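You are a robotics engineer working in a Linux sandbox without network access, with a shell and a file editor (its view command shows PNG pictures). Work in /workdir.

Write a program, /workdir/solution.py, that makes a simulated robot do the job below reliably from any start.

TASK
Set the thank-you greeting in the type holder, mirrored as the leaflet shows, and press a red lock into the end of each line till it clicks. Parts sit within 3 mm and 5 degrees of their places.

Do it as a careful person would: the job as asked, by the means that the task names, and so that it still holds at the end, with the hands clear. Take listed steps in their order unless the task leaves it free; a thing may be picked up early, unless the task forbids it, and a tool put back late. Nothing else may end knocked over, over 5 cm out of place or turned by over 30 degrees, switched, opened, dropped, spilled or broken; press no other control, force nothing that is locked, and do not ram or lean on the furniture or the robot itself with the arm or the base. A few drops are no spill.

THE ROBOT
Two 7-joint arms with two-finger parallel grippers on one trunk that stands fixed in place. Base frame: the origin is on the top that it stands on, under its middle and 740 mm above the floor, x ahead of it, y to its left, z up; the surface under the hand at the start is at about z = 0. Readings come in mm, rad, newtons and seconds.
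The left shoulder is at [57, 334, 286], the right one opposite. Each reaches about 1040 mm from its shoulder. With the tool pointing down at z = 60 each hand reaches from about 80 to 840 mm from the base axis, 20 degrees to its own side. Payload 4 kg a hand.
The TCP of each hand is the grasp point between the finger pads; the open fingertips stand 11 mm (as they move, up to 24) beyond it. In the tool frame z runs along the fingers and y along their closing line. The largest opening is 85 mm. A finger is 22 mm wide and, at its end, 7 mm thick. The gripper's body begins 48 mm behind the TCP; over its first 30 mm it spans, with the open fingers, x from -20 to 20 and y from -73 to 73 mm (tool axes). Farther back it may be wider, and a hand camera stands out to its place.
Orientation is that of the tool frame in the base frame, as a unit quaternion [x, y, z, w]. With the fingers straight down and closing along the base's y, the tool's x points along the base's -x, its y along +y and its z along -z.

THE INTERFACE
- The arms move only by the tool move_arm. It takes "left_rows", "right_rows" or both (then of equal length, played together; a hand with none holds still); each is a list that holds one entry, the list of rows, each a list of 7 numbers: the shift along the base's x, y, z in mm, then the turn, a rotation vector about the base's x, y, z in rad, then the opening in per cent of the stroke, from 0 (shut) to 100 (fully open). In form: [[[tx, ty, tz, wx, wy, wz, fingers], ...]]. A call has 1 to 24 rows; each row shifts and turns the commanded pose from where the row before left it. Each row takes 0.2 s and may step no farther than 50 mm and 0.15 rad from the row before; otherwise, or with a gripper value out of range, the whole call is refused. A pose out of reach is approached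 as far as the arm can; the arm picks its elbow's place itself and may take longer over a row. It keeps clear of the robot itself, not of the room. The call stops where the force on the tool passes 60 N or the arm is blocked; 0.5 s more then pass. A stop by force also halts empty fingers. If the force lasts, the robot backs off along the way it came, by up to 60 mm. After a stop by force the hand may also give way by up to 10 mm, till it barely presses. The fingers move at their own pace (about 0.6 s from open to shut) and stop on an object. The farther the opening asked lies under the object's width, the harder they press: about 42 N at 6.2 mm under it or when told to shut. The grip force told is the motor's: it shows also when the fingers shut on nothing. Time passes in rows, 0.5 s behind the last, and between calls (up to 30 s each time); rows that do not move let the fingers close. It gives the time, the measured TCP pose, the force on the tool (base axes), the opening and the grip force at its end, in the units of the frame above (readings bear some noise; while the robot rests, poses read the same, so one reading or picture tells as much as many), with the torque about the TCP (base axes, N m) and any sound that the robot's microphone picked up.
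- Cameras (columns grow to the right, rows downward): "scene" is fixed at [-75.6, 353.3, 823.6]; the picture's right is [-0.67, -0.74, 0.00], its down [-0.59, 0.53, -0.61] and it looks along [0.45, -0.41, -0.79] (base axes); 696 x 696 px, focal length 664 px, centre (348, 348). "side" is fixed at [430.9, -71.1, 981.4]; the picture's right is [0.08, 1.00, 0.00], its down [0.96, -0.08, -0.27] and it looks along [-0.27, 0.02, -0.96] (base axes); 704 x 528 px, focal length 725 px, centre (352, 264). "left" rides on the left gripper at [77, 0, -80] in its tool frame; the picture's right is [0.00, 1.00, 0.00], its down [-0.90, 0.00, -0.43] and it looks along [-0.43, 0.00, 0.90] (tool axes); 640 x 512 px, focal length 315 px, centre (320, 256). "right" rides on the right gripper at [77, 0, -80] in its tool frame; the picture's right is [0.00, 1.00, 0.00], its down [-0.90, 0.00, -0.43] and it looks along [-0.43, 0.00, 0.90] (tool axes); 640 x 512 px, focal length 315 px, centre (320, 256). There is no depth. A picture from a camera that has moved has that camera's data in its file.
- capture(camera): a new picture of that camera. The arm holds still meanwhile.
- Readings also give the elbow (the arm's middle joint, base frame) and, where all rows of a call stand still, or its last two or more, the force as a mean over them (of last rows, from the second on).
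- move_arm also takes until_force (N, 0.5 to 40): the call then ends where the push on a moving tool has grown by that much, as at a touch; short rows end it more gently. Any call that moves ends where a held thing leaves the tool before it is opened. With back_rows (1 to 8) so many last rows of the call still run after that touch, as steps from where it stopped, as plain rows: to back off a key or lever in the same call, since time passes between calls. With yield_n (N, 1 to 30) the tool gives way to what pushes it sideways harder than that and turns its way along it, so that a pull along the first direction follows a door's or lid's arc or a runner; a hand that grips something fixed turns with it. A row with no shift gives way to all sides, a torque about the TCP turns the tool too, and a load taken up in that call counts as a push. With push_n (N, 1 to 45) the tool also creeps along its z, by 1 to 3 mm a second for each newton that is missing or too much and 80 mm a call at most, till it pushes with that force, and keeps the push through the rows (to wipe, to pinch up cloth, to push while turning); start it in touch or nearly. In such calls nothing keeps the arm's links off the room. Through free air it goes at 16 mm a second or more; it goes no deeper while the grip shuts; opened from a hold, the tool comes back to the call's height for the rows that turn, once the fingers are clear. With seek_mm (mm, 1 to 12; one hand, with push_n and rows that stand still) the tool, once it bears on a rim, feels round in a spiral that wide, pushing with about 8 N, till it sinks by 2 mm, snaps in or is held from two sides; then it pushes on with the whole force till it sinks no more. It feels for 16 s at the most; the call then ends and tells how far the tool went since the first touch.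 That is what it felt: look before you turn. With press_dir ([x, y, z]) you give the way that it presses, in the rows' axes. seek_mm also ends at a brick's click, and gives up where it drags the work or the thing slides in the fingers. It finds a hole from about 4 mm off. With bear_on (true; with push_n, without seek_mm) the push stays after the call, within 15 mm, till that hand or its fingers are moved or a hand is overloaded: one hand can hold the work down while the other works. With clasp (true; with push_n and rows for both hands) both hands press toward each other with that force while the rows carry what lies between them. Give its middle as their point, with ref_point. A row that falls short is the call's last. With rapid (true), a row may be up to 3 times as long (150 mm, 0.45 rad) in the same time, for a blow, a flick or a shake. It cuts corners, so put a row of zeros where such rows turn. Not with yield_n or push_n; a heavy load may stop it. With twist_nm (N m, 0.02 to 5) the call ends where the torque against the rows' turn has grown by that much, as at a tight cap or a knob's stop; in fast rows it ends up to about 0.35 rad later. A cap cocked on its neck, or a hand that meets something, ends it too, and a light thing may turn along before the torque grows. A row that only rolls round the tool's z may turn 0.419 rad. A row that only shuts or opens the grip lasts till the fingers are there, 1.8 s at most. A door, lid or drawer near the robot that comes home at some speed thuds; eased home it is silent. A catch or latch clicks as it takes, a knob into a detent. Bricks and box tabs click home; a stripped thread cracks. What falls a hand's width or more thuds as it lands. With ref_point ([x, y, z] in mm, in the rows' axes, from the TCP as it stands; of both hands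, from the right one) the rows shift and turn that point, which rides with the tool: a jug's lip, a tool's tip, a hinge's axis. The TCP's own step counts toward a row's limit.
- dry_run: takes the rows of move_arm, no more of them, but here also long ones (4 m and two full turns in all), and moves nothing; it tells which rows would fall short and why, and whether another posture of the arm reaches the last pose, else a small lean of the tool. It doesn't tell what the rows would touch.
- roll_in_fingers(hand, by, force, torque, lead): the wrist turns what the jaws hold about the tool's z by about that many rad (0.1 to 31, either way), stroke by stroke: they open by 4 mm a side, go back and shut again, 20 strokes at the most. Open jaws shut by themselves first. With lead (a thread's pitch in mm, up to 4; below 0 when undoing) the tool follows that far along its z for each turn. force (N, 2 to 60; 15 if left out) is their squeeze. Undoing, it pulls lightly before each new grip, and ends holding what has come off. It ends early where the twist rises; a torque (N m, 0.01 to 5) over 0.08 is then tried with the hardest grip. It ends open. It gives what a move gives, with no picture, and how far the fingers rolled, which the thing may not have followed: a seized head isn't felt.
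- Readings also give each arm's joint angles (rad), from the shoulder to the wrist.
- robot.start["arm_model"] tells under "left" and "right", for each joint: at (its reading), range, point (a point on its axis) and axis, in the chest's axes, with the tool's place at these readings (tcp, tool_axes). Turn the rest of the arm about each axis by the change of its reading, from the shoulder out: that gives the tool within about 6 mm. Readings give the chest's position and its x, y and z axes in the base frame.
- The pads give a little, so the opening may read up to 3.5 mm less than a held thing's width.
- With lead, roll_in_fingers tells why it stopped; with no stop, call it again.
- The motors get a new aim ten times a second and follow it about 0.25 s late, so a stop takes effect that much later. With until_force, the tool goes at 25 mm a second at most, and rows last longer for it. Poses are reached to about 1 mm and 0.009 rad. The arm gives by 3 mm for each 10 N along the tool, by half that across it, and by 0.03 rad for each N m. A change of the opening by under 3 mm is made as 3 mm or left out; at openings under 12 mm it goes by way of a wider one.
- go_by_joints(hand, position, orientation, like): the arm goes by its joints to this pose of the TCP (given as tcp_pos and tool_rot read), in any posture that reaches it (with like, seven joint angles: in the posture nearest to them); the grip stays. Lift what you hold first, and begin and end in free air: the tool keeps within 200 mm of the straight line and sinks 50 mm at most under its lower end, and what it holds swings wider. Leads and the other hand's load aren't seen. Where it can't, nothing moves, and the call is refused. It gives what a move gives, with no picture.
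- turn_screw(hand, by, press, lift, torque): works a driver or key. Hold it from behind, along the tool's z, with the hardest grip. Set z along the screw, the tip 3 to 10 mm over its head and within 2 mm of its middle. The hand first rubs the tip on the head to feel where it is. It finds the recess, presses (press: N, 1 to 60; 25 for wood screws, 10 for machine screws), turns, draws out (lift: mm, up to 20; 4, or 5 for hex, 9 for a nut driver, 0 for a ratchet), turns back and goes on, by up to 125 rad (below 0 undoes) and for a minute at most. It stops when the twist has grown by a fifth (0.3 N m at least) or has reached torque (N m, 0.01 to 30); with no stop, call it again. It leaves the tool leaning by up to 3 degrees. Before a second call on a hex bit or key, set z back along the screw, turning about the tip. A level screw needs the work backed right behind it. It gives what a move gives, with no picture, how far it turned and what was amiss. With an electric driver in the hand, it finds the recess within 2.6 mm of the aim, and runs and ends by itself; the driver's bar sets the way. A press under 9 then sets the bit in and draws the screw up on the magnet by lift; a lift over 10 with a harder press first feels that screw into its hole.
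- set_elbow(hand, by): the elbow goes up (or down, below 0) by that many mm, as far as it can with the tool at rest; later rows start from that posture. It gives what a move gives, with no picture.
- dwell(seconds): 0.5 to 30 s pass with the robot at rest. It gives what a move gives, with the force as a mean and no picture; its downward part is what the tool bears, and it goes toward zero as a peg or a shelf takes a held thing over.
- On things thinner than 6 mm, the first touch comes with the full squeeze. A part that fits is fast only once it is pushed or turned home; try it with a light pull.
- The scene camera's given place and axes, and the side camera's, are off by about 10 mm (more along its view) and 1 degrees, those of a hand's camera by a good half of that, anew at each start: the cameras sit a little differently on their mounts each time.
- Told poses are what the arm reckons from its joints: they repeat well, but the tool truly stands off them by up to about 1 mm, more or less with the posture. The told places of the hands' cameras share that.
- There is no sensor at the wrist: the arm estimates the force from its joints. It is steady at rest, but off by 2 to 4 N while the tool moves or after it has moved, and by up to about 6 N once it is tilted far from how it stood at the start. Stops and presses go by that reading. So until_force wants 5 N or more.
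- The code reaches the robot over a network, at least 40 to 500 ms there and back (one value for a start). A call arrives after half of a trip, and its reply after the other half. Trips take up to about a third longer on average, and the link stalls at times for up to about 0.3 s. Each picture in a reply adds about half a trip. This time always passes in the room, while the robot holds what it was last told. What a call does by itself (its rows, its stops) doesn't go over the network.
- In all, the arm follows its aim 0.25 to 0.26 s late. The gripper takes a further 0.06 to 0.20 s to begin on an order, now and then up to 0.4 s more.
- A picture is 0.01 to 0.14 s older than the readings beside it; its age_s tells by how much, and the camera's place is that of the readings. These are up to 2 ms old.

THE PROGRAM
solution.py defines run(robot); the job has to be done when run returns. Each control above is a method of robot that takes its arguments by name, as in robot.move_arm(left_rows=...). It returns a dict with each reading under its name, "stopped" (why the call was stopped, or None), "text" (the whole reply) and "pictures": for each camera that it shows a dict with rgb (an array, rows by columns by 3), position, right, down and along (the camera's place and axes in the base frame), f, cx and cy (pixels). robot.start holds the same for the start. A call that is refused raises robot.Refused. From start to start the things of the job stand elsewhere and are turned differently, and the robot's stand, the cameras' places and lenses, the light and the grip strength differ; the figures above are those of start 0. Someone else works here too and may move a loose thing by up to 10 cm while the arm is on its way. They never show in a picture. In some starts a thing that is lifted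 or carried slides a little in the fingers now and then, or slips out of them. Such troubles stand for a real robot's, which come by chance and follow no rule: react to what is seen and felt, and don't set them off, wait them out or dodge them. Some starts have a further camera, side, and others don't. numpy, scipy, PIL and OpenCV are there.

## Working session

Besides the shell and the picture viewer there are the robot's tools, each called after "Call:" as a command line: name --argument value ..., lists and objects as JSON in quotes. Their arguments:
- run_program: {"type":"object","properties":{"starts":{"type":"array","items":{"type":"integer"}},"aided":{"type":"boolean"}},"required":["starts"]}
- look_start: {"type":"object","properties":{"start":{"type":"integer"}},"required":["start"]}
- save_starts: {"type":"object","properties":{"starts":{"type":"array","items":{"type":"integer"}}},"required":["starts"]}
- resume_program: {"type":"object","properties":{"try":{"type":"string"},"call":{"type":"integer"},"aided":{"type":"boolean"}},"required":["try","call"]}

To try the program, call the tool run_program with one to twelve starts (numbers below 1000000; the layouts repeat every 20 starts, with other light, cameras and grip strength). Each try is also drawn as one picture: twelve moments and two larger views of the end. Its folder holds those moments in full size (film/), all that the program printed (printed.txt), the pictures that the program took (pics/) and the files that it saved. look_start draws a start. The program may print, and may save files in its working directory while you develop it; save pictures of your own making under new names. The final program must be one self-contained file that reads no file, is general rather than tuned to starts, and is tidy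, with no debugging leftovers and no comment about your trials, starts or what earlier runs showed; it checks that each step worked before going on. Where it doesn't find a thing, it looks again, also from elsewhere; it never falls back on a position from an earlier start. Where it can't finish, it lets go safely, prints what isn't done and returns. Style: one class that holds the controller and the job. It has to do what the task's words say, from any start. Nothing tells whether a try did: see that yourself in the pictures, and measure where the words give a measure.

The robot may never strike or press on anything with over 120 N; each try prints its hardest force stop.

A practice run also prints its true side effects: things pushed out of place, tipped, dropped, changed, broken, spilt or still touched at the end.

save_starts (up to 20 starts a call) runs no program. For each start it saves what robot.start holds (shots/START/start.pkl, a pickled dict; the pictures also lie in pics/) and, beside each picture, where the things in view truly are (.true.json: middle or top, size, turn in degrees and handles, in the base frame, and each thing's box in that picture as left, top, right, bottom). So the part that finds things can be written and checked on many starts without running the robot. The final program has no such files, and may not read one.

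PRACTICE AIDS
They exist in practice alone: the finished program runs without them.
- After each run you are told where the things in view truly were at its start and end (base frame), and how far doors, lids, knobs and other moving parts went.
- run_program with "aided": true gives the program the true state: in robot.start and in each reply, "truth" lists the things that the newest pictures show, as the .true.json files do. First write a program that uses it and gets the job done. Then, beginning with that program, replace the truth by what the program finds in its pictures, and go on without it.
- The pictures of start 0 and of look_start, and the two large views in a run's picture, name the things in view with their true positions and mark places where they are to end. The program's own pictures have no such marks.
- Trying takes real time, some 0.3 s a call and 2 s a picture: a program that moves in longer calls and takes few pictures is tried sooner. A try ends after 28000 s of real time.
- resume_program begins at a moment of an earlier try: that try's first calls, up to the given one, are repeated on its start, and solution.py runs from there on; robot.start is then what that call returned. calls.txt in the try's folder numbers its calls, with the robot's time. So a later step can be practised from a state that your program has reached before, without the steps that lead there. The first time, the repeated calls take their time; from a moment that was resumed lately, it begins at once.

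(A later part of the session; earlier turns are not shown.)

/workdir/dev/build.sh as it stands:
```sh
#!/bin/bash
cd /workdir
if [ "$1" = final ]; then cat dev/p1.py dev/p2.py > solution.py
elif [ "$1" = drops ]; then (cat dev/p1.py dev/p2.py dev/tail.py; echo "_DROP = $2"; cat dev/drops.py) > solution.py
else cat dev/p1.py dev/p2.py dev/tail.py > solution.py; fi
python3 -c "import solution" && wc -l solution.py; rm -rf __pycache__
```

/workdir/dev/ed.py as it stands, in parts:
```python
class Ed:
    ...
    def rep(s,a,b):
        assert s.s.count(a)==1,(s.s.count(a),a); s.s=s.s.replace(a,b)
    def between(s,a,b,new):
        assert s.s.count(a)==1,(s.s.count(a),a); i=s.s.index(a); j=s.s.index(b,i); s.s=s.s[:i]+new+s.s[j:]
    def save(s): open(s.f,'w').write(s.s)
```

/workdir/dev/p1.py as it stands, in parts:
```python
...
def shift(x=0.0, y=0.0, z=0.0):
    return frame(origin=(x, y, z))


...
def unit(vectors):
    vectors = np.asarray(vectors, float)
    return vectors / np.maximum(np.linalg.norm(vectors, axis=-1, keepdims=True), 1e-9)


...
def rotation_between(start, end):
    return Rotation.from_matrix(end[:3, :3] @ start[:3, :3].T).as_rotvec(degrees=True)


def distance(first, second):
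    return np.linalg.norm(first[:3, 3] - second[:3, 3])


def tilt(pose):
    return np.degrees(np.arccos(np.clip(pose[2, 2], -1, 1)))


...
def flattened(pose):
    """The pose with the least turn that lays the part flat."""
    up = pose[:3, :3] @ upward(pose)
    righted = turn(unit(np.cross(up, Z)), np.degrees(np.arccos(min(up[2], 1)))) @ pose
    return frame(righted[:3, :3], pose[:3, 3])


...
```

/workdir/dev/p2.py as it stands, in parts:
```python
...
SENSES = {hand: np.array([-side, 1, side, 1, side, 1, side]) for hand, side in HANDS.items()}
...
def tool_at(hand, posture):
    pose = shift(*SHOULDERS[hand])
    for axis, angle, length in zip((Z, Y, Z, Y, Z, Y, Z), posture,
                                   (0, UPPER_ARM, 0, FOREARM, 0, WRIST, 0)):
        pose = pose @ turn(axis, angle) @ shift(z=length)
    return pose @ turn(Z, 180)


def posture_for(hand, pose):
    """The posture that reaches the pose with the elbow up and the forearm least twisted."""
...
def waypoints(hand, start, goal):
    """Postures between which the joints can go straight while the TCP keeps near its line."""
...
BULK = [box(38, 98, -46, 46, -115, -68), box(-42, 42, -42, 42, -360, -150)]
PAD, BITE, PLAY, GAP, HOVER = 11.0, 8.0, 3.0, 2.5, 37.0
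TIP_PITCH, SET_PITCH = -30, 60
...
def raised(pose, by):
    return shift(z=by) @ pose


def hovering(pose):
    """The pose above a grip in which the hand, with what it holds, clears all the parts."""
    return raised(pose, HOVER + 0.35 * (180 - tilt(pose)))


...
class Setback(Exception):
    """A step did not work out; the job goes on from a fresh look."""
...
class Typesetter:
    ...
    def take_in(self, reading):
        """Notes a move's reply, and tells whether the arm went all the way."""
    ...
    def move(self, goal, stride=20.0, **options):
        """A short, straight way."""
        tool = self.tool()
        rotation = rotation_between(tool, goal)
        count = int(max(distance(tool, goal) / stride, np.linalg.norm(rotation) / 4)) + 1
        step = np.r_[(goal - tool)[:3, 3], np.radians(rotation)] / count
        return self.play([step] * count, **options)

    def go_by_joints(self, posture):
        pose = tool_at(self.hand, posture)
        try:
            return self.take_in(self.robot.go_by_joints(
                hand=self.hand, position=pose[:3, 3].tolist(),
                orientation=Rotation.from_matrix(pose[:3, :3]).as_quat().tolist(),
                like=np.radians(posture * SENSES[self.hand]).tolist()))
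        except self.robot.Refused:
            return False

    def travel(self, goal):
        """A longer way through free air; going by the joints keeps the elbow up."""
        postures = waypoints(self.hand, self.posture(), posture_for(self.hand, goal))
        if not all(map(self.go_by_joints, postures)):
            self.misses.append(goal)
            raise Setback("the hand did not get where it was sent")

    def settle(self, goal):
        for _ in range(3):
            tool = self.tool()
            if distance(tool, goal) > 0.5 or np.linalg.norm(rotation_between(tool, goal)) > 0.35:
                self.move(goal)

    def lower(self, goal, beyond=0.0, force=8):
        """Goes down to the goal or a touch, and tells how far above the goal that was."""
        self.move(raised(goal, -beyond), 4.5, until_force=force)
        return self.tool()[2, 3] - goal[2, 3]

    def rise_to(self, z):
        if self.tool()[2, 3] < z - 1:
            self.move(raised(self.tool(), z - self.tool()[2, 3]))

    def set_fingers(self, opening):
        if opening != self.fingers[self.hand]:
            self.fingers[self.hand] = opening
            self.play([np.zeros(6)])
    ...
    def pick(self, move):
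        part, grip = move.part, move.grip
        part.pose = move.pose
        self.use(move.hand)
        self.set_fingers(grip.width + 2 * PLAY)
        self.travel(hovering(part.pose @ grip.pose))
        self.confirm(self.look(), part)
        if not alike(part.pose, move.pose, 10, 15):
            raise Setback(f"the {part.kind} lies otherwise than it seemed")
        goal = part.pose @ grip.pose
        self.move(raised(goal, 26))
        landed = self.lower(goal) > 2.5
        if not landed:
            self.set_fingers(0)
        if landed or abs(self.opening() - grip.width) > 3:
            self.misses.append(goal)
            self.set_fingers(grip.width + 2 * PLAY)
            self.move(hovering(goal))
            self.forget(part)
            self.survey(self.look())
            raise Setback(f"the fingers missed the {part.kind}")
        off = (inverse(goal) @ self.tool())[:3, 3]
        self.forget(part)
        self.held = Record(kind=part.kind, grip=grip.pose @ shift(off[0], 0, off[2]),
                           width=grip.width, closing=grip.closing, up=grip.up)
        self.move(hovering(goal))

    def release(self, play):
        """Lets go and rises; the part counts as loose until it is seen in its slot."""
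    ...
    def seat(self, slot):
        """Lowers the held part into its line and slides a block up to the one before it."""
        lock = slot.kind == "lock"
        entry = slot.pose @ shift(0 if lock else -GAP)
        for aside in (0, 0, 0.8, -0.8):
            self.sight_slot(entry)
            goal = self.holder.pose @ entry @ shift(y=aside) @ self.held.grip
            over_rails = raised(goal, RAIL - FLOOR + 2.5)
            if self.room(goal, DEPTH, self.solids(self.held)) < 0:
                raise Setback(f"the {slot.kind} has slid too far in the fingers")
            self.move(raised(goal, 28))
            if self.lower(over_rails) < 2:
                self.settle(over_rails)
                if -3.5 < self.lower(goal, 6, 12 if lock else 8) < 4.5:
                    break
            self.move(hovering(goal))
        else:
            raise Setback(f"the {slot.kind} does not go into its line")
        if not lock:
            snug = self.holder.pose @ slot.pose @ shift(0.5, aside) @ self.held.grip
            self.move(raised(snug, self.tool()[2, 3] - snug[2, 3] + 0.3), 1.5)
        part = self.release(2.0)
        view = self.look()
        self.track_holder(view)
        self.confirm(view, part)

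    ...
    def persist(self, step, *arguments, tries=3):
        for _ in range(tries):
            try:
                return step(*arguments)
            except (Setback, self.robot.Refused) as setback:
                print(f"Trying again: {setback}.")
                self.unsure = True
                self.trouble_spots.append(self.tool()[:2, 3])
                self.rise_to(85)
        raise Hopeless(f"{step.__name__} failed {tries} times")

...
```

```bash
cd /workdir/dev; cp p2.py p2_012.bak; cp p1.py p1_012.bak; python3 - <<'E'
from ed import Ed
e=Ed('p2.py')
e.rep('''def hovering(pose):
    """The pose above a grip in which the hand, with what it holds, clears all the parts."""
    return raised(pose, HOVER + 0.35 * (180 - tilt(pose)))
''','''def over(pose, by):
    """A pose over a grip, from which the fingers come down in their own planes."""
    closing = pose[:3, 1]
    return shift(*by * unit(Z - closing[2] * closing)) @ pose


def hovering(pose):
    """The pose over a grip in which the hand, with what it holds, clears all the parts."""
    return over(pose, HOVER + 0.35 * (180 - tilt(pose)))
''')
e.between('''    def go_by_joints(self, posture):''','''    def settle(self, goal):''','''    def go_by_joints(self, posture):
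        pose = tool_at(self.hand, posture)
        return self.take_in(self.robot.go_by_joints(
            hand=self.hand, position=pose[:3, 3].tolist(),
            orientation=Rotation.from_matrix(pose[:3, :3]).as_quat().tolist(),
            like=np.radians(posture * SENSES[self.hand]).tolist()))

    def travel(self, goal):
        """A longer way: by the joints, which keeps the elbow up, and by rows where they refuse."""
        for _ in range(5):
            try:
                for posture in waypoints(self.hand, self.posture(), posture_for(self.hand, goal)):
                    if not self.go_by_joints(posture):
                        break
                break
            except self.robot.Refused:
                stretch = np.linspace(self.posture(), posture, 4)[1:]
                if not all(self.move(tool_at(self.hand, one)) for one in stretch) or self.at(goal):
                    break
        if not self.at(goal):
            self.misses.append(goal)
            raise Setback("the hand did not get where it was sent")

    def at(self, goal, within=6.0, angle=3.0):
        tool = self.tool()
        return distance(tool, goal) < within and np.linalg.norm(rotation_between(tool, goal)) < angle

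''')
e.rep('''            tool = self.tool()
            if distance(tool, goal) > 0.5 or np.linalg.norm(rotation_between(tool, goal)) > 0.35:
                self.move(goal)
''','''            if not self.at(goal, 0.5, 0.35):
                self.move(goal)
''')
e.rep('''        """Goes down to the goal or a touch, and tells how far above the goal that was."""
        self.move(raised(goal, -beyond), 4.5, until_force=force)
        return self.tool()[2, 3] - goal[2, 3]
''','''        """Goes down to the goal or a touch, and tells how far above the goal that was.

        The force is only an estimate, so an early touch counts when it is felt twice.
        """
        for _ in range(2):
            self.move(over(goal, -beyond), 4.5, until_force=force)
            height = self.tool()[2, 3] - goal[2, 3]
            if height < EARLY:
                break
        return height
''')
e.rep('''PAD, BITE, PLAY, GAP, HOVER = 11.0, 8.0, 3.0, 2.5, 37.0''','''PAD, BITE, PLAY, GAP, HOVER, EARLY = 11.0, 8.0, 3.0, 2.5, 37.0, 4.5''')
e.rep('''        self.move(raised(goal, 26))
        landed''','''        self.move(over(goal, 26))
        landed''')
e.rep('''        self.move(raised(goal, 26))
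        if self.lower(goal, 8) > 4:
            raise Setback(f"something is in the way under the {self.held.kind}")
        self.release(PLAY)
''','''        self.move(over(goal, 26))
        if self.lower(goal, 8) > EARLY:
            raise Setback(f"something is in the way under the {self.held.kind}")
        part = self.release(PLAY)
        part.pose = flattened(raised(part.pose, target[2, 3] - part.pose[2, 3]))
''')
e.rep("if -3.5 < self.lower(goal, 6, 12 if lock else 8) < 4.5:","if -3.5 < self.lower(goal, 6, 12 if lock else 8) < EARLY:")
e.rep('''        for _ in range(tries):
            try:
                return step(*arguments)
''','''        for attempt in range(tries):
            try:
                if attempt:
                    self.rise_to(85)
                return step(*arguments)
''')
e.rep('''                self.trouble_spots.append(self.tool()[:2, 3])
                self.rise_to(85)
''','''                self.trouble_spots.append(self.tool()[:2, 3])
''')
e.save()
E
cat ed.py; sed -n 75,706p p1.py
```

```text
class Ed:
    def __init__(s,f): s.f='/workdir/dev/'+f; s.s=open(s.f).read()
    def rep(s,a,b):
        assert s.s.count(a)==1,(s.s.count(a),a); s.s=s.s.replace(a,b)
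    def between(s,a,b,new):
        assert s.s.count(a)==1,(s.s.count(a),a); i=s.s.index(a); j=s.s.index(b,i); s.s=s.s[:i]+new+s.s[j:]
    def save(s): open(s.f,'w').write(s.s)


def wrap(angle):
    return (angle + 180) % 360 - 180


def rotation_between(start, end):
    return Rotation.from_matrix(end[:3, :3] @ start[:3, :3].T).as_rotvec(degrees=True)


def distance(first, second):
    return np.linalg.norm(first[:3, 3] - second[:3, 3])


def tilt(pose):
    return np.degrees(np.arccos(np.clip(pose[2, 2], -1, 1)))


# ---------------------------------------------------------------- models

def oval(x, y, half_x, half_y, start=0, end=360, steps=24):
    angles = np.radians(np.linspace(start, end, steps + 1))[:steps if end - start == 360 else None]
    return list(zip(x + half_x * np.cos(angles), y + half_y * np.sin(angles)))


def mirrored(half):
    return list(half) + [(-x, y) for x, y in reversed(half) if x]


def glyph(kind):
    """The raised face of a block as seen from above: its outlines and its holes."""
    if kind == "heart":
        t = np.linspace(0, 2 * np.pi, 40, endpoint=False)
        height = 13 * np.cos(t) - 5 * np.cos(2 * t) - 2 * np.cos(3 * t) - np.cos(4 * t)
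        return [list(zip(9.5 * np.sin(t) ** 3, 0.59 * height + 1.6))], []
    if kind == "border":
        x = np.linspace(-61.5, 61.5, 81)
        wave = np.c_[x, 4.5 * np.cos(2 * np.pi * x / 24.4)]
        side = unit(np.gradient(wave, axis=0))[:, ::-1] * (-1.05, 1.05)
        dots = [oval(12.2 * k, 4.5 if k % 2 else -4.5, 2.6, 2.6, steps=8) for k in range(-4, 5)]
        return [np.vstack([wave + side, (wave - side)[::-1]])] + dots, []
    outline = {
        "T": mirrored([(9, 10), (9, 6.3), (1.9, 6.3), (1.9, -10)]),
        "H": mirrored([(6.9, 1.9), (6.9, 10), (10.6, 10), (10.6, -10), (6.9, -10), (6.9, -1.9)]),
        "A": mirrored([(2, 10), (11.5, -10), (7.5, -10), (5.6, -6)]),
        "N": [(-10.1, 10), (-6.4, 10), (-6.4, -4.3), (6.6, 10), (10.1, 10),
              (10.1, -10), (6.4, -10), (6.4, 4.3), (-6.6, -10), (-10.1, -10)],
        "K": [(-10.1, 10), (-4.4, 10), (6.4, 1), (6.4, 10), (10.1, 10), (10.1, -10), (6.4, -10),
              (6.4, -3.8), (2.4, -0.9), (-5.5, -10), (-10.2, -10), (-0.4, 1.6)],
        "Y": mirrored([(0, 2.2), (6.6, 10), (11.1, 10), (1.9, -1.2), (1.9, -10)]),
        "O": oval(0, 0, 11.3, 10),
        "U": [(10.3, 10)] + oval(0, -1.5, 10.3, 8.5, 0, -180, 12) + [(-10.3, 10), (-6.6, 10)]
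             + oval(0, -1.5, 6.6, 4.8, -180, 0, 10) + [(6.6, 10)],
    }[kind]
    holes = {"A": [[(0, 5.7), (3.8, -2.3), (-3.8, -2.3)]], "O": [oval(0, 0, 7.6, 6.3)]}
    return [outline], holes.get(kind, [])


def sides(polygon):
    """Start, end and outward normal of each side."""
    starts = np.array(polygon, float)
    ends = np.roll(starts, -1, axis=0)
    sense = np.sign(np.sum(starts[:, 0] * ends[:, 1] - starts[:, 1] * ends[:, 0]))
    return list(zip(starts, ends, sense * unit(ends - starts)[:, ::-1] * (1, -1)))


def edge(start, end, first, second, mode, tint, step, out=None):
    """Samples of an edge between two faces; the colour changes by `tint` toward `out`."""
    start, end = np.array(start, float), np.array(end, float)
    count = max(1, round(np.linalg.norm(end - start) / step))
    out = np.add(first, second) if out is None else out
    return [np.r_[start + (end - start) * (i + 0.5) / count, unit(end - start),
                  first, second, out, tint, mode] for i in range(count)]


def prism_edges(profile, half_y, tint, step):
    """Edges of a convex x-z profile drawn out along y."""
    faces = [(np.insert(a, 1, 0), np.insert(b, 1, 0), np.insert(n, 1, 0))
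             for a, b, n in sides(profile)]
    rows = []
    for i, (start, end, normal) in enumerate(faces):
        before = faces[i - 1][2]
        mode = OUTLINE if normal @ before > 0.8 else SHARP
        rows += edge(start - half_y * Y, start + half_y * Y, normal, before, mode, tint, step)
        for way in (Y, -Y):
            rows += edge(start + half_y * way, end + half_y * way, normal, way, SHARP, tint, step)
    return rows


def ring_edges(polygon, z, mode, tint, step, hole=False):
    rows = []
    for start, end, normal in sides(polygon):
        wall = np.r_[-normal if hole else normal, 0]
        rows += edge(np.r_[start, z], np.r_[end, z], Z if mode == PAINT else wall, Z,
                     mode, tint, step, wall)
    return rows


def rectangle(half_x, half_y, x=0.0, y=0.0):
    return [(x + half_x, y + half_y), (x - half_x, y + half_y),
            (x - half_x, y - half_y), (x + half_x, y - half_y)]


def box(x0, x1, y0, y1, z0, z1):
    """A solid, as its middle and its half sizes."""
    low, high = np.array([x0, y0, z0], float), np.array([x1, y1, z1], float)
    return (low + high) / 2, abs(high - low) / 2


def make_shape(rows, solids, **more):
    rows = np.array(rows)
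    points, along, first, second, out, tint = (rows[:, i:i + 3] for i in range(0, 18, 3))
    return Record(points=points, along=along, first=first, second=second, out=out, tint=tint,
                  mode=rows[:, 18], solids=solids, **more)


def part_shape(kind):
    """A block or a lock, with its origin in the middle of its body."""
    half = np.array([WIDTH[kind], DEPTH, LOCK_HEIGHT if kind == "lock" else BODY]) / 2
    x, y, z = half
    if kind == "lock":
        profile = mirrored([(x, z), (x, 6 - z), (x - 2, -z)])
        rows, ink = prism_edges(np.multiply(profile, 0.99), y - 0.12, LESS_RED, 1.5), None
        solids = [box(-x, x, -y, y, -z, z)]
    else:
        profile = rectangle(x, z)
        rows = prism_edges(profile, y, LESS_WOOD, 3.0 if kind == "border" else 2.0)
        ink = np.zeros((int(DEPTH) * 4, WIDTH[kind] * 4), np.uint8)
        for hole, polygons in enumerate(glyph(kind)):
            for polygon in polygons:
                rows += ring_edges(polygon, z, CREASE, LIGHTER, 2.0, hole)
                rows += ring_edges(polygon, z + RELIEF, OUTLINE, LIGHTER, 2.0, hole)
                pixels = np.round(((np.array(polygon) + (x, y)) * 4 - 0.5) * 16).astype(np.int32)
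                cv2.fillPoly(ink, [pixels], 0 if hole else 255, shift=4)
        ink = cv2.GaussianBlur(ink.astype(np.float32) / 255, (0, 0), 2.5)
        solids = [box(-x, x, -y, y, -z, z), box(2.5 - x, x - 2.5, 3 - y, y - 3, z, z + RELIEF)]
    corners = np.array([(a, side, b) for a, b in profile for side in (-y, y)])
    return make_shape(rows, solids, half=half, corners=corners, ink=ink)


def holder_shape():
    rows = ring_edges(rectangle(HOLDER_X, HOLDER_Y), RAIL, SHARP, NO_TINT, 4.0)
    for y in LINE_Y:
        rows += ring_edges(rectangle(CHANNEL_X, CHANNEL_Y, 0, y), RAIL, SHARP, NO_TINT, 4.0, True)
        rows += ring_edges([(74.2, y), (80.5, y + 5.3), (80.5, y - 5.3)], RAIL, PAINT, DARKER, 2.0)
        rows += edge((PATCH_X, y - 10, FLOOR), (PATCH_X, y + 10, FLOOR),
                     Z, Z, PAINT, LESS_RED, 4.0, X)
    walls = [-HOLDER_Y] + [y + s * CHANNEL_Y for y in LINE_Y[::-1] for s in (-1, 1)] + [HOLDER_Y]
    solids = [box(-HOLDER_X, HOLDER_X, a, b, 0, RAIL) for a, b in zip(walls[::2], walls[1::2])]
    solids += [box(s * CHANNEL_X, s * HOLDER_X, -HOLDER_Y, HOLDER_Y, 0, RAIL) for s in (-1, 1)]
    solids += [box(-HOLDER_X, HOLDER_X, -HOLDER_Y, HOLDER_Y, 0, FLOOR)]
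    patches = [box(-CHANNEL_X, PATCH_X, y - CHANNEL_Y, y + CHANNEL_Y, FLOOR, FLOOR) for y in LINE_Y]
    return make_shape(rows, solids, patches=patches)


def board_shape():
    x, y = BOARD_X - BOARD_RIM, BOARD_Y - BOARD_RIM
    rows = ring_edges(rectangle(BOARD_X, BOARD_Y), BOARD_TOP, OUTLINE, LESS_WOOD, 6.0)
    rows += ring_edges(rectangle(x, y), BOARD_TOP, OUTLINE, LESS_WOOD, 6.0, True)
    rows += ring_edges(rectangle(x, y), BOARD_FLOOR, CREASE, LESS_WOOD, 6.0, True)
    rims = [box(s * x, s * BOARD_X, -BOARD_Y, BOARD_Y, 0, BOARD_TOP) for s in (-1, 1)]
    rims += [box(-BOARD_X, BOARD_X, s * y, s * BOARD_Y, 0, BOARD_TOP) for s in (-1, 1)]
    return make_shape(rows, rims + [box(-x, x, -y, y, 0, BOARD_FLOOR)], rims=rims)


SHAPES = {kind: part_shape(kind) for kind in WIDTH}
SHAPES.update(holder=holder_shape(), board=board_shape())


def fingertip(opening):
    """How far the fingertips stand beyond the TCP."""
    return np.sqrt(57.15 ** 2 - (opening / 2 - 6.0) ** 2) - 33.1


def gripper_boxes(opening, margin=0.0):
    """Pads, finger backs, links and palm in the tool frame."""
    inner, tip = opening / 2, fingertip(opening)
    boxes = [box(-21, 21, -45, 45, -78, -48), box(-38, 38, -38, 38, -150, -78)]
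    for s in (-1, 1):
        boxes += [box(-11, 11, s * inner, s * (inner + 6.8), tip - 38, tip),
                  box(-7.5, 7.5, s * (inner + 6.8), s * (inner + 12.8), tip - 38, tip - 4),
                  box(-19.5, 19.5, s * (inner - 3), s * (inner + 36), -78, tip - 38)]
    return [(middle, half + margin) for middle, half in boxes]


def placed(pose, boxes):
    return [(pose @ shift(*middle), half) for middle, half in boxes]


def solids_of(things):
    return [solid for thing in things for solid in placed(thing.pose, SHAPES[thing.kind].solids)]


def box_corners(pose, half):
    return apply(pose, np.array(list(itertools.product((-1, 1), repeat=3))) * half)


def in_solid_frames(points, solids):
    poses = np.array([pose for pose, _ in solids])
    local = (points[None] - poses[:, None, :3, 3]) @ poses[:, :3, :3]
    return local, np.array([half for _, half in solids])[:, None]


def hidden(points, eye, solids):
    """Which points have a solid between them and the eye."""
    if not solids or not len(points):
        return np.zeros(len(points), bool)
    local, half = in_solid_frames(np.vstack([points, eye]), solids)
    ray = local[:, -1:] - local[:, :-1]
    ray[abs(ray) < 1e-9] = 1e-9
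    low, high = (0.1 - half - local[:, :-1]) / ray, (half - 0.1 - local[:, :-1]) / ray
    enter, leave = np.minimum(low, high).max(2), np.maximum(low, high).min(2)
    return ((leave > np.maximum(enter, 0)) & (enter < 1)).any(0)


def clearance(points, solids):
    """The least distance from the points to the solids; below zero inside one."""
    local, half = in_solid_frames(points, solids)
    beyond = abs(local) - half
    return (np.linalg.norm(np.maximum(beyond, 0), axis=2) + np.minimum(beyond.max(2), 0)).min()


# ---------------------------------------------------------------- pictures

def make_view(picture, mount, tool, opening):
    """A picture with its camera's pose and with colour maps that are free of its cast."""
    axes = np.stack([picture["right"], picture["down"], picture["along"]], axis=1)
    told = frame(Rotation.from_matrix(axes).as_matrix(), picture["position"])
    image = cv2.GaussianBlur(np.asarray(picture["rgb"], np.float32), (0, 0), 0.7)
    red, green, blue = np.moveaxis(np.log(image + 10), 2, 0)
    grey = (green >= np.percentile(green, 55)) & (red - blue <= np.percentile(red - blue, 80))
    rosy, yellow = (hue - np.median(hue[grey] if grey.any() else hue)
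                    for hue in (red - green, green - blue))
    ruddy = ((rosy > 0.16) & (abs(yellow) < 0.45 * rosy)).astype(np.uint8)
    return Record(told=told, camera=told @ mount, focal=picture["f"], tool=tool, image=image,
                  centre=np.array([picture["cx"], picture["cy"]]) - 0.5,
                  size=np.array(image.shape[1::-1]), light=blue, warmth=rosy + yellow,
                  red=cv2.erode(ruddy, cv2.getStructuringElement(cv2.MORPH_CROSS, (3, 3))) > 0,
                  wood=(rosy + yellow > 0.27) & (yellow > 0.45 * rosy) & (yellow - rosy < 0.55),
                  gripper=placed(tool, gripper_boxes(opening, 0.8)))


def project(view, points, camera=None):
    local = apply(inverse(view.camera if camera is None else camera), points)
    return view.focal * local[..., :2] / np.maximum(local[..., 2:], 1.0) + view.centre


def slide_to_height(view, point, z):
    """The point at height z that looks the same from the camera."""
    eye = view.camera[:3, 3]
    return eye + (point - eye) * (z - eye[2]) / (point[2] - eye[2])


def pick_up_colours(image, pixels):
    pixels = np.clip(pixels, -50, 5000).astype(np.float32)
    return cv2.remap(image.astype(np.float32, copy=False), pixels[..., 0], pixels[..., 1],
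                     cv2.INTER_LINEAR)


def in_picture(view, pixels, margin):
    return ((pixels > margin) & (pixels < view.size - 1 - margin)).all(-1)


def silhouette(view, points):
    mask = np.zeros(view.red.shape, np.uint8)
    hull = cv2.convexHull(np.clip(project(view, points), -3000, 3000).astype(np.float32))
    cv2.fillConvexPoly(mask, np.round(hull * 8).astype(np.int32), 1, shift=3)
    return mask.astype(bool)


def covered(view, solids, grow=0):
    mask = np.zeros(view.red.shape, bool)
    for pose, half in solids:
        mask |= silhouette(view, box_corners(pose, half + grow))
    return mask


def plan_of(view, z):
    """A millimetre grid on the plane z: its points, their pixels and which are in sight."""
    x, y = np.meshgrid(np.arange(*AREA[:2]), np.arange(*AREA[2:]))
    points = np.stack([x, y, np.full(x.shape, z)], axis=-1).astype(float)
    pixels = project(view, points)
    steep = unit(view.camera[:3, 3] - points)[..., 2] > 0.6
    free = pick_up_colours(covered(view, view.gripper), pixels) < 0.5
    return Record(points=points, pixels=pixels, seen=in_picture(view, pixels, 2) & steep & free)


def peaks(scores, least, apart, count):
    """Row and column of the highest local maxima."""
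    top = cv2.dilate(scores, np.ones((2 * apart + 1, 2 * apart + 1), np.uint8))
    found = np.argwhere((scores >= top) & (scores > least))
    return found[np.argsort(-scores[tuple(found.T)])[:count]]


# ---------------------------------------------------------------- fitting a model's edges

def visible_edges(view, shape, pose, solids):
    """The edge samples that the view should show, with their normals in the picture."""
    eye = view.camera[:3, 3]
    sight = apply(inverse(pose), eye) - shape.points
    first, second = (sight * shape.first).sum(1) > 0, (sight * shape.second).sum(1) > 0
    shown = np.select([shape.mode == CREASE, shape.mode == OUTLINE],
                      [first & second, (first != second) & (second | (shape.second[:, 2] < 1))],
                      first | second)
    points = apply(pose, shape.points)
    pixels = project(view, points)
    index = np.flatnonzero(shown & in_picture(view, pixels, 6))
    own = placed(pose, shape.solids) if len(shape.solids) > 2 else []
    index = index[~hidden(points[index], eye, solids + view.gripper + own)]
    pixels = pixels[index]

    def way(vectors):
        return project(view, apply(pose, (shape.points + 0.1 * vectors)[index])) - pixels

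    along = unit(way(shape.along))
    normal = along[:, ::-1] * (-1, 1)
    normal *= np.where((normal * way(shape.out)).sum(1) < 0, -1, 1)[:, None]
    tinted = (shape.mode != SHARP) | (first != second)
< truncated lines 326-353 >
... + offset[:, None] * normal, offset=offset,
                  weight=np.clip((strength - 1.5) / 6, 0, 1))


def edge_errors(match, pose, camera=None):
    pixels = project(match.view, apply(pose, match.points), camera)
    return ((pixels - match.pixels) * match.normal).sum(1)


def fit(views, kind, pose, solids, slack, reaches=(5, 3, 2, 1.5), axes=np.eye(3)):
    """Moves a model onto the edges in the views.

    `slack` tells how far it may well be from `pose`, along and about `axes`. The result tells
    the share of its edges that were found: `overall`, and as `support` in the worst direction.
    """
    shape, start, moved = SHAPES[kind], pose, np.zeros(6)
    pivot = frame(axes, pose[:3, 3])
    stiffness = np.diag(1.0 / np.square(slack))
    for reach in reaches:
        matches = [match_edges(view, shape, pose, solids, reach) for view in views]
        weight = np.concatenate([match.weight for match in matches])
        for _ in range(3):
            slopes = []
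            for match in matches:
                camera, points = match.view.camera, apply(pose, match.points)
                local = apply(inverse(camera), points)
                depth = -(match.normal * local[:, :2]).sum(1) / local[:, 2]
                pull = np.c_[match.normal, depth] * match.view.focal / local[:, 2:]
                pull = pull @ camera[:3, :3].T
                swing = np.radians(np.cross(points - pose[:3, 3], pull))
                slopes.append(np.c_[pull @ axes, swing @ axes])
            slopes = np.vstack(slopes)
            errors = np.concatenate([edge_errors(match, pose) for match in matches])
            trust = weight / (1 + (errors / (0.3 * reach)) ** 2)
            moved -= np.linalg.solve(slopes.T * trust @ slopes + stiffness,
                                     slopes.T @ (trust * errors) + stiffness @ moved)
            pose = pivot @ twist(moved) @ inverse(pivot) @ start
    matches = [match_edges(view, shape, pose, solids, 2) for view in views]
    within = np.hypot(0.75, 0.35 * views[0].focal / distance(views[0].camera, pose))
    found = np.concatenate([np.minimum(3 * m.weight, 1) * np.exp(-(m.offset / within) ** 2)
                            for m in matches])
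    overall = found.sum() / (len(found) + 5)
    along = abs(np.vstack([shape.along[m.index] for m in matches]))
    shares = [(found[group].sum() + 6 * overall) / (group.sum() + 7)
              for group in (along > 0.7).T[np.argsort(abs(pose[2, :3]))[:2]]]
    return Record(kind=kind, pose=pose, matches=matches, overall=overall, support=min(shares))


# ---------------------------------------------------------------- finding things in a view

def holder_guesses(view):
    """Poses from pairs of white arrows that have red patches or locks a line's length off."""
    plan = plan_of(view, RAIL)
    light = pick_up_colours(view.light, plan.pixels)
    spots = cv2.GaussianBlur(light, (0, 0), 1.6)
    spots = (spots - cv2.morphologyEx(spots, cv2.MORPH_OPEN, np.ones((11, 11)))) * plan.seen
    arrows = plan.points[tuple(peaks(spots, 0.12, 5, 150).T)]
    red = cv2.blur(view.red.astype(np.float32), (5, 5))
    eye, guesses = view.camera[:3, 3], []
    for first, second in itertools.permutations(arrows, 2):
        span = np.linalg.norm(first - second)
        for i, j in ((0, 1), (1, 2), (0, 2)):
            scale = span / (LINE_Y[i] - LINE_Y[j])
            if not 0.87 < scale < 1.15:
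                continue
            pose = (level(*(eye + (first - eye) / scale), bearing(first - second) - 90)
                    @ shift(-ARROW_X, -LINE_Y[i], -RAIL))
            marks = [[(LOCK_X + x, y, z) for x in (-3, 3) for z in (FLOOR, FLOOR + LOCK_HEIGHT)]
                     for y in LINE_Y]
            reds = pick_up_colours(red, project(view, apply(pose, marks))).max(1).sum()
            if reds > 1.3:
                third = slide_to_height(view, apply(pose, (ARROW_X, LINE_Y[3 - i - j], RAIL)), RAIL)
                whole = np.linalg.norm(arrows - third, axis=1).min() < 3
                guesses.append((reds + whole + 0.1 * (j - i) - 3 * abs(scale - 1), pose))
    return [pose for _, pose in sorted(guesses, key=lambda guess: -guess[0])[:8]]


def find_boards(view, solids):
    """Boards show as thin wooden frames."""
    plan = plan_of(view, BOARD_TOP - 1)
    warmth = np.clip(pick_up_colours(view.warmth, plan.pixels), -0.1, 0.4)
    rims = cv2.morphologyEx(warmth, cv2.MORPH_TOPHAT, np.ones((13, 13))) * plan.seen
    rims = cv2.GaussianBlur(np.minimum(rims / 0.25, 1).astype(np.float32), (0, 0), 1.5)[::2, ::2]
    yaws, scores = np.arange(0, 180, 2), []
    for yaw in yaws:
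        corners = apply(turn(Z, yaw), [(*c, 0) for c in rectangle(BOARD_X - 2, BOARD_Y - 2)])
        outline = np.zeros((141, 141), np.float32)
        cv2.polylines(outline, [np.round(corners[:, :2] / 2 + 70).astype(np.int32)], True, 1.0)
        scores.append(cv2.filter2D(rims, -1, outline / outline.sum(),
                                   borderType=cv2.BORDER_CONSTANT))
    scores, boards = np.array(scores), []
    for row, column in peaks(scores.max(0), 0.35, 60, 2):
        x, y, _ = plan.points[2 * row, 2 * column]
        guess = level(x, y, 0, yaws[scores[:, row, column].argmax()])
        board = fit([view], "board", guess, solids, (4, 4, 0.01, 0.01, 0.01, 2))
        if board.support > 0.4:
            boards.append(board)
    return boards


def ink_channel(image, kind):
    """A mix of colours in which the glyph is dark and the wood light."""
    return image @ np.float32((-0.3, 1.0, 0.0) if kind == "heart" else (1.0, 0.0, -0.5))


def correlation(first, second):
    return float(unit(first - first.mean()) @ unit(second - second.mean()))


def filled(view, mask, kind, pose, solids):
    """The share of a part's visible outline that lies on the mask."""
    points = apply(pose, 0.8 * SHAPES[kind].points)
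    pixels = project(view, points)
    seen = in_picture(view, pixels, 1) & ~hidden(points, view.camera[:3, 3], solids + view.gripper)
    return pick_up_colours(mask, pixels[seen][None]).mean() if seen.mean() > 0.2 else 0.0


def likeness(view, kind, pose, solids):
    """How well a block's face, or else a part's colour, agrees with the view, up to 1."""
    if kind == "lock":
        return filled(view, view.red, kind, pose, solids)
    shape, eye = SHAPES[kind], view.camera[:3, 3]
    rows, columns = np.mgrid[4:shape.ink.shape[0] - 3:4, 4:shape.ink.shape[1] - 3:4].reshape(2, -1)
    points = np.c_[columns / 4, rows / 4, np.full(len(rows), BODY + RELIEF / 2)] - shape.half
    points = apply(pose, points)
    pixels = project(view, points)
    seen = in_picture(view, pixels, 1) & ~hidden(points, eye, solids + view.gripper)
    if seen.mean() < 0.35 or unit(eye - pose[:3, 3]) @ pose[:3, 2] < 0.25:
        return 0.7 * filled(view, view.wood, kind, pose, solids) * (tilt(pose) > 60)
    ink, pixels = shape.ink[rows, columns][seen], pixels[seen][None]
    bare = ink < 0.1
    if not bare.any() or pick_up_colours(view.wood, pixels)[0][bare].mean() < 0.4:
        return 0.0
    if (pick_up_colours(view.red, pixels)[0] @ ink > 0.4 * ink.sum()) != (kind == "heart"):
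        return 0.0
    return correlation(ink_channel(pick_up_colours(view.image, pixels)[0], kind), -ink)


def glyph_templates():
    """Each face at every tenth degree on a 37 mm square, with the part of it that counts."""
    x, y = np.meshgrid(np.arange(-18, 19), np.arange(-18, 19))
    templates = {}
    for kind in BLOCKS:
        half = SHAPES[kind].half
        yaws = np.arange(0, 180 if kind in SAME_BOTH_WAYS else 360, 10)
        local = np.array([apply(turn(Z, -yaw), np.c_[x.ravel(), y.ravel(), 0 * x.ravel()])
                          for yaw in yaws])[..., :2]
        outside = (abs(local) - half[:2]).max(2)
        face = 1 - pick_up_colours(SHAPES[kind].ink, (local + half[:2]) * 4 - 0.5)
        face -= 0.6 * np.clip(outside + 0.5, 0, 1)
        mask = ((outside < 1.5) & (abs(local[..., 0]) < 15.5)).astype(np.float32)
        face = unit((face - (face * mask).sum(1, keepdims=True) / mask.sum(1, keepdims=True)) * mask)
        templates[kind] = Record(yaws=yaws, face=face.astype(np.float32), mask=mask)
    return templates


TEMPLATES = glyph_templates()


def glyph_guesses(view, z):
    """Kinds and poses of the blocks that may show their faces at about the height z."""
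    plan = plan_of(view, z)
    image = pick_up_colours(view.image, plan.pixels)
    wood = (pick_up_colours(view.wood | view.red, plan.pixels) > 0.5) & plan.seen
    disc = cv2.getStructuringElement(cv2.MORPH_ELLIPSE, (11, 11))
    whole = cv2.morphologyEx(wood.astype(np.uint8), cv2.MORPH_CLOSE, disc)
    rows, columns = np.nonzero(cv2.distanceTransform(whole, cv2.DIST_L2, 3) > 6)
    guesses = []
    for kind, template in TEMPLATES.items():
        windows = np.lib.stride_tricks.sliding_window_view(
            np.pad(ink_channel(image, kind), 18), (37, 37))
        scores, yaws = np.zeros((2,) + wood.shape, np.float32)
        for i in range(0, len(rows), 4000):
            at = rows[i:i + 4000], columns[i:i + 4000]
            patches = windows[at].reshape(len(at[0]), -1)
            spread = (patches ** 2 @ template.mask.T
                      - (patches @ template.mask.T) ** 2 / template.mask.sum(1))
            match = patches @ template.face.T / np.sqrt(np.maximum(spread, 1e3))
            scores[at], yaws[at] = match.max(1), template.yaws[match.argmax(1)]
        for row, column in peaks(scores, 0.5, 8, 6):
            middle = plan.points[row, column] - (BODY + RELIEF) / 2 * Z
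            pose = level(*middle, yaws[row, column])
            if kind == "border":
                options = [pose @ turn(Z, a) @ shift(12.2 * k) @ turn(Z, 180 * k)
                           for k in range(-4, 5) for a in (-6, -3, 0, 3, 6)]
                guesses.append((kind, max(options, key=lambda p: likeness(view, kind, p, []))))
            else:
                guesses += [(kind, pose @ turn(Z, a)) for a in ((0, 90) if kind == "O" else (0,))]
    return guesses


# ---------------------------------------------------------------- parts that lie any way up

RESTS = [np.eye(4), turn(X, 180), turn(Y, 90), turn(Y, -90), turn(X, 90), turn(X, -90)]
LEANS = [np.eye(4)] + [turn(axis, angle) for axis in (X, Y) for angle in (-30, -15, 15, 30, 45)]
QUARTER_TURNS = [rest @ turn(Z, angle) for rest in RESTS for angle in (0, 90, 180, 270)]


def underside(kind, pose):
    """How far a part at this pose reaches below its origin."""
    shape = SHAPES[kind]
    relief = RELIEF if kind != "lock" and pose[2, 2] < -0.9 else 0
    return relief - (shape.corners @ pose[2, :3]).min()


def upward(pose):
    """The part's own axis that points most nearly up."""
    axis = abs(pose[2, :3]).argmax()
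    return np.eye(3)[axis] * np.sign(pose[2, axis])


def flattened(pose):
    """The pose with the least turn that lays the part flat."""
    up = pose[:3, :3] @ upward(pose)
    righted = turn(unit(np.cross(up, Z)), np.degrees(np.arccos(min(up[2], 1)))) @ pose
    return frame(righted[:3, :3], pose[:3, 3])


def leaning(pose):
    return np.linalg.norm(rotation_between(pose, flattened(pose)))


def blots(view, mask, kind):
    """The middles of the mask's patches that are about as large as such a part."""
    plan, disc = plan_of(view, 18), cv2.getStructuringElement(cv2.MORPH_ELLIPSE, (7, 7))
    patches = ((pick_up_colours(mask, plan.pixels) > 0.75) & plan.seen).astype(np.uint8)
    patches = cv2.morphologyEx(cv2.morphologyEx(patches, cv2.MORPH_CLOSE, disc),
                               cv2.MORPH_OPEN, disc)
    _, _, sizes, middles = cv2.connectedComponentsWithStats(patches)
    return [plan.points[round(row), round(column)]
            for (column, row), area in zip(middles, sizes[:, cv2.CC_STAT_AREA])
            if 0.25 < area / (WIDTH[kind] * DEPTH) < 4]


def outline_sights(view, mask, kind, point, attitudes, play):
    """For each attitude, how well its silhouette suits the mask within `play` of the point,
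    and in which direction from the camera it does so best."""
    shape, middle = SHAPES[kind], project(view, point)
    size = view.focal / np.linalg.norm(point - view.camera[:3, 3])
    extent = 1.4 * size * np.linalg.norm(shape.half)
    zoom = min(1.0, 45 / extent)
    radius, play = int(zoom * extent) + 4, int(zoom * size * play) + 2
    steps = np.arange(-radius - play, radius + play + 1) / zoom
    patch = pick_up_colours(mask, middle + np.stack(np.meshgrid(steps, steps), axis=-1))
    scores, pixels = [], []
    for attitude in attitudes:
        corners = project(view, point + apply(attitude, shape.corners))
        hull = cv2.convexHull(np.float32((corners - middle) * zoom + radius))
        inside = np.zeros((2 * radius + 1,) * 2, np.float32)
        cv2.fillConvexPoly(inside, np.round(hull * 8).astype(np.int32), 1.0, shift=3)
        ring = cv2.dilate(inside, np.ones((7, 7), np.uint8)) - inside
        _, score, _, at = cv2.minMaxLoc(cv2.matchTemplate(
            patch, inside / inside.sum() - ring / ring.sum(), cv2.TM_CCORR))
        scores.append(score)
        pixels.append(middle + np.subtract(at, play) / zoom)
    sights = np.c_[(np.array(pixels) - view.centre) / view.focal, np.ones(len(pixels))]
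    return np.array(scores), unit(sights @ view.camera[:3, :3].T)


def flat_guesses(view, mask, kind, point, floor):
    """Poses, flat on the floor near the point, whose silhouettes suit the mask."""
    guesses = []
    for rest in RESTS:
        attitudes = [turn(Z, yaw) @ rest for yaw in range(0, 180, 10)]
        z = floor + underside(kind, rest)
        scores, sights = outline_sights(view, mask, kind, slide_to_height(view, point, z),
                                        attitudes, 12)
        best = scores.argmax()
        origin = slide_to_height(view, view.camera[:3, 3] + sights[best], z)
        guesses += [(scores[best], level(*origin, yaw) @ attitudes[best]) for yaw in (0, 180)]
    least = max(0.5, max(score for score, _ in guesses) - 0.12)
    return [pose for score, pose in guesses if score > least]


def free_guesses(views, masks, kind, point):
    """Poses near the point, flat or leaning, whose silhouettes suit all the views' masks."""
    attitudes = [turn(Z, yaw) @ lean @ rest for rest in RESTS[::2] for lean in LEANS
                 for yaw in range(0, 180, 4 if kind == "border" else 10)]
    scores, sights = map(np.array, zip(*(outline_sights(view, mask, kind, point, attitudes, 24)
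                                         for view, mask in zip(views, masks))))
    eyes, guesses = np.array([view.camera[:3, 3] for view in views]), []
    for best in np.argsort(-scores.sum(0))[:3]:
        across = np.eye(3) - sights[:, best, :, None] * sights[:, best, None, :]
        pull = np.einsum("nij,nj->i", across, eyes - point)
        origin = point + np.linalg.solve(across.sum(0) + 0.01 * np.eye(3), pull)
        guesses += [shift(*origin) @ attitudes[best] @ turned for turned in QUARTER_TURNS]
    return guesses
```

```bash
cd /workdir; dev/build.sh drops 0.35
```

```text
1780 solution.py
```

Call:
run_program --starts '[5,6,7]' --aided true

```text
start 5: the program ran to its end; ended at 1001 s after 453 calls; force stops 0; side effects: tee is still touched; picture: runs/014_start5/film.png
truly, at the start (base frame, mm): type holder middle [261.0, -73.0, 7.0], turned 168.0 degrees; letter t block middle [280.0, 209.0, 18.0], turned -160.0 degrees; letter h block middle [335.0, -260.0, 18.0], turned 97.0 degrees; letter a block middle [337.0, -342.0, 18.0], turned -90.0 degrees; letter n block middle [285.0, 98.0, 18.0], turned -90.0 degrees; letter k block middle [345.0, 245.0, 18.0], turned 13.0 degrees; heart type block middle [236.0, 221.0, 18.0], turned 160.0 degrees; letter y block middle [317.0, -212.0, 18.0], turned 24.0 degrees; letter o block middle [337.0, 76.0, 18.0], turned -76.0 degrees; letter u block middle [334.0, 135.0, 18.0], turned -109.0 degrees; heart type block middle [278.0, -321.0, 18.0], turned 70.0 degrees; wavy border stamp middle [233.0, -280.0, 18.0], turned -90.0 degrees; line lock middle [195.0, 322.0, 7.0], turned 104.0 degrees; line lock middle [324.0, 198.0, 13.0], turned -62.0 degrees; line lock middle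 [222.0, 117.0, 13.0], turned -46.0 degrees; type holder leaflet middle [518.0, -91.0, 133.0], turned -98.0 degrees
truly, at the end (base frame, mm): type holder middle [261.0, -73.0, 7.0], turned 168.0 degrees; letter t block middle [193.0, -101.0, 18.0], turned 168.0 degrees; letter h block middle [217.0, -106.0, 18.0], turned 168.0 degrees; letter a block middle [244.0, -111.0, 18.0], turned 168.0 degrees; letter n block middle [271.0, -117.0, 18.0], turned 168.0 degrees; letter k block middle [296.0, -122.0, 18.0], turned 168.0 degrees; heart type block middle [201.0, -61.0, 18.0], turned 168.0 degrees; letter y block middle [226.0, -66.0, 18.0], turned 168.0 degrees; letter o block middle [261.0, -73.0, 20.0], turned 74.0 degrees; letter u block middle [334.0, 134.0, 18.0], turned -109.0 degrees; heart type block middle [275.0, -322.0, 18.0], turned 65.0 degrees; wavy border stamp middle [233.0, -281.0, 18.0], turned -90.0 degrees; line lock middle [195.0, 322.0, 7.0], turned 104.0 degrees; line lock middle [324.0, 198.0, 13.0], turned -65.0 degrees; line lock middle [222.0, 117.0, 13.0], turned -52.0 degrees; yellow t-shirt middle [385.0, 400.0, 21.0], its own corners (two of the hem, then the upper outer ends) [[358.0, 346.0, 2.0], [329.0, 409.0, 2.0], [361.0, 441.0, 1.0], [458.0, 316.0, 2.0]], the middle of its top edge [380.0, 429.0, 29.0], 30% lying open
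[75] Trying again: dropped on purpose.
[152] Trying again: dropped on purpose.
[194] Trying again: dropped on purpose.
[345] Trying again: dropped on purpose.
[405] Trying again: the fingers missed the O.
and len(m.matches) > 1 and distance(m.pose, shift(*p)) < 40], '|', *_rivals(), _truth(p)))
                                                                                                                                                                                                                                                                             ~~~~~~^^^
  File "solution.py", line 1720, in _truth
    return 'TRUE %s %s y%s t%s %s' % (t['name'], t['centre'], t['yaw'], t['tilt'], t['foot_top_z'])
                                                              ~^^^^^^^
KeyError: 'yaw'

cpu 89 s, sim 1001 s, calls 454

start 6: the program ran to its end; ended at 1091 s after 571 calls; force stops 0; side effects: none; picture: runs/014_start6/film.png
truly, at the start (base frame, mm): type holder middle [250.0, -65.0, 7.0], turned -10.0 degrees; letter t block middle [235.0, 222.0, 18.0], turned -90.0 degrees; letter h block middle [239.0, -308.0, 18.0], turned -53.0 degrees; letter a block middle [294.0, -275.0, 18.0], turned 133.0 degrees; letter n block middle [240.0, 110.0, 18.0], turned 178.0 degrees; letter k block middle [287.0, 222.0, 18.0], turned -90.0 degrees; heart type block middle [287.0, 98.0, 18.0], turned -90.0 degrees; letter y block middle [255.0, -357.0, 18.0], turned 6.0 degrees; letter o block middle [287.0, 160.0, 18.0], turned -90.0 degrees; letter u block middle [235.0, 160.0, 18.0], turned -90.0 degrees; heart type block middle [241.0, -212.0, 18.0], turned 59.0 degrees; wavy border stamp middle [189.0, -278.0, 18.0], turned -84.0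 degrees; line lock middle [188.0, 206.0, 13.0], turned -103.0 degrees; line lock middle [183.0, 160.0, 16.0], turned -90.0 degrees; line lock middle [183.0, 98.0, 16.0], turned -90.0 degrees; type holder leaflet middle [506.0, -188.0, 133.0], turned -92.0 degrees
truly, at the end (base frame, mm): type holder middle [250.0, -65.0, 7.0], turned -10.0 degrees; letter t block middle [317.0, -35.0, 18.0], turned -10.0 degrees; letter h block middle [293.0, -31.0, 18.0], turned -10.0 degrees; letter a block middle [266.0, -26.0, 18.0], turned -10.0 degrees; letter n block middle [239.0, -21.0, 18.0], turned 170.0 degrees; letter k block middle [214.0, -16.0, 18.0], turned -10.0 degrees; heart type block middle [310.0, -76.0, 18.0], turned -10.0 degrees; letter y block middle [284.0, -72.0, 18.0], turned -10.0 degrees; letter o block middle [257.0, -66.0, 18.0], turned 170.0 degrees; letter u block middle [231.0, -62.0, 18.0], turned -10.0 degrees; heart type block middle [206.0, -57.0, 18.0], turned -10.0 degrees; wavy border stamp middle [251.0, -106.0, 18.0], turned -10.0 degrees; line lock middle [188.0, 206.0, 13.0], turned -105.0 degrees; line lock middle [194.0, -13.0, 16.0], turned 170.0 degrees; line lock middle [220.0, -216.0, 16.0], turned -118.0 degrees
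[153] Trying again: dropped on purpose.
[192] Trying again: the heart slipped out of the fingers.
[289] Trying again: dropped on purpose.
[331] Trying again: dropped on purpose.
[357] Trying again: dropped on purpose.
[485] Trying again: dropped on purpose.
[558] Trying again: something is in the way under the lock.
[559] Giving up: there is no room to put the lock down.
[571] Not done: lock, lock.
cpu 66 s, sim 1091 s, calls 572

start 7: the program ran to its end; ended at 1093 s after 490 calls; force stops 0; side effects: none; picture: runs/014_start7/film.png
truly, at the start (base frame, mm): type holder middle [228.0, -93.0, 7.0], turned 173.0 degrees; letter t block middle [254.0, 199.0, 18.0], turned -156.0 degrees; letter h block middle [234.0, -349.0, 18.0], turned 65.0 degrees; letter a block middle [278.0, -390.0, 18.0], turned -96.0 degrees; letter n block middle [243.0, 55.0, 18.0], turned -92.0 degrees; letter k block middle [300.0, 177.0, 18.0], turned -92.0 degrees; heart type block middle [303.0, 72.0, 18.0], turned 2.0 degrees; letter y block middle [301.0, -279.0, 18.0], turned -2.0 degrees; letter o block middle [297.0, 115.0, 18.0], turned -92.0 degrees; letter u block middle [245.0, 117.0, 18.0], turned -92.0 degrees; heart type block middle [284.0, -328.0, 18.0], turned -96.0 degrees; wavy border stamp middle [181.0, -317.0, 18.0], turned -96.0 degrees; line lock middle [194.0, 203.0, 13.0], turned -138.0 degrees; line lock middle [193.0, 119.0, 16.0], turned -92.0 degrees; line lock middle [191.0, 57.0, 16.0], turned -92.0 degrees; type holder leaflet middle [499.0, -195.0, 133.0], turned -90.0 degrees
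truly, at the end (base frame, mm): type holder middle [228.0, -93.0, 7.0], turned 173.0 degrees; letter t block middle [163.0, -126.0, 18.0], turned 173.0 degrees; letter h block middle [188.0, -129.0, 18.0], turned -7.0 degrees; letter a block middle [215.0, -133.0, 18.0], turned 173.0 degrees; letter n block middle [242.0, -136.0, 18.0], turned 172.0 degrees; letter k block middle [267.0, -140.0, 18.0], turned 172.0 degrees; heart type block middle [169.0, -85.0, 18.0], turned 172.0 degrees; letter y block middle [194.0, -89.0, 18.0], turned 172.0 degrees; letter o block middle [402.0, 113.0, 14.0], turned 106.0 degrees; letter u block middle [245.0, 118.0, 18.0], turned -92.0 degrees; heart type block middle [260.0, 196.0, 18.0], turned -36.0 degrees; wavy border stamp middle [181.0, -317.0, 18.0], turned -96.0 degrees; line lock middle [194.0, 205.0, 13.0], turned -139.0 degrees; line lock middle [193.0, 121.0, 16.0], turned -92.0 degrees; line lock middle [191.0, 59.0, 16.0], turned -92.0 degrees
[137] Trying again: dropped on purpose.
[177] Trying again: the K lies otherwise than it seemed.
[242] Trying again: dropped on purpose.
[291] Trying again: the heart lies otherwise than it seemed.
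[362] Trying again: dropped on purpose.
[418] Trying again: the O slipped out of the fingers.
[487] Giving up: no O is to be seen.
[490] Not done: O, U, heart, border, lock, lock, lock.
cpu 77 s, sim 1092 s, calls 491
```

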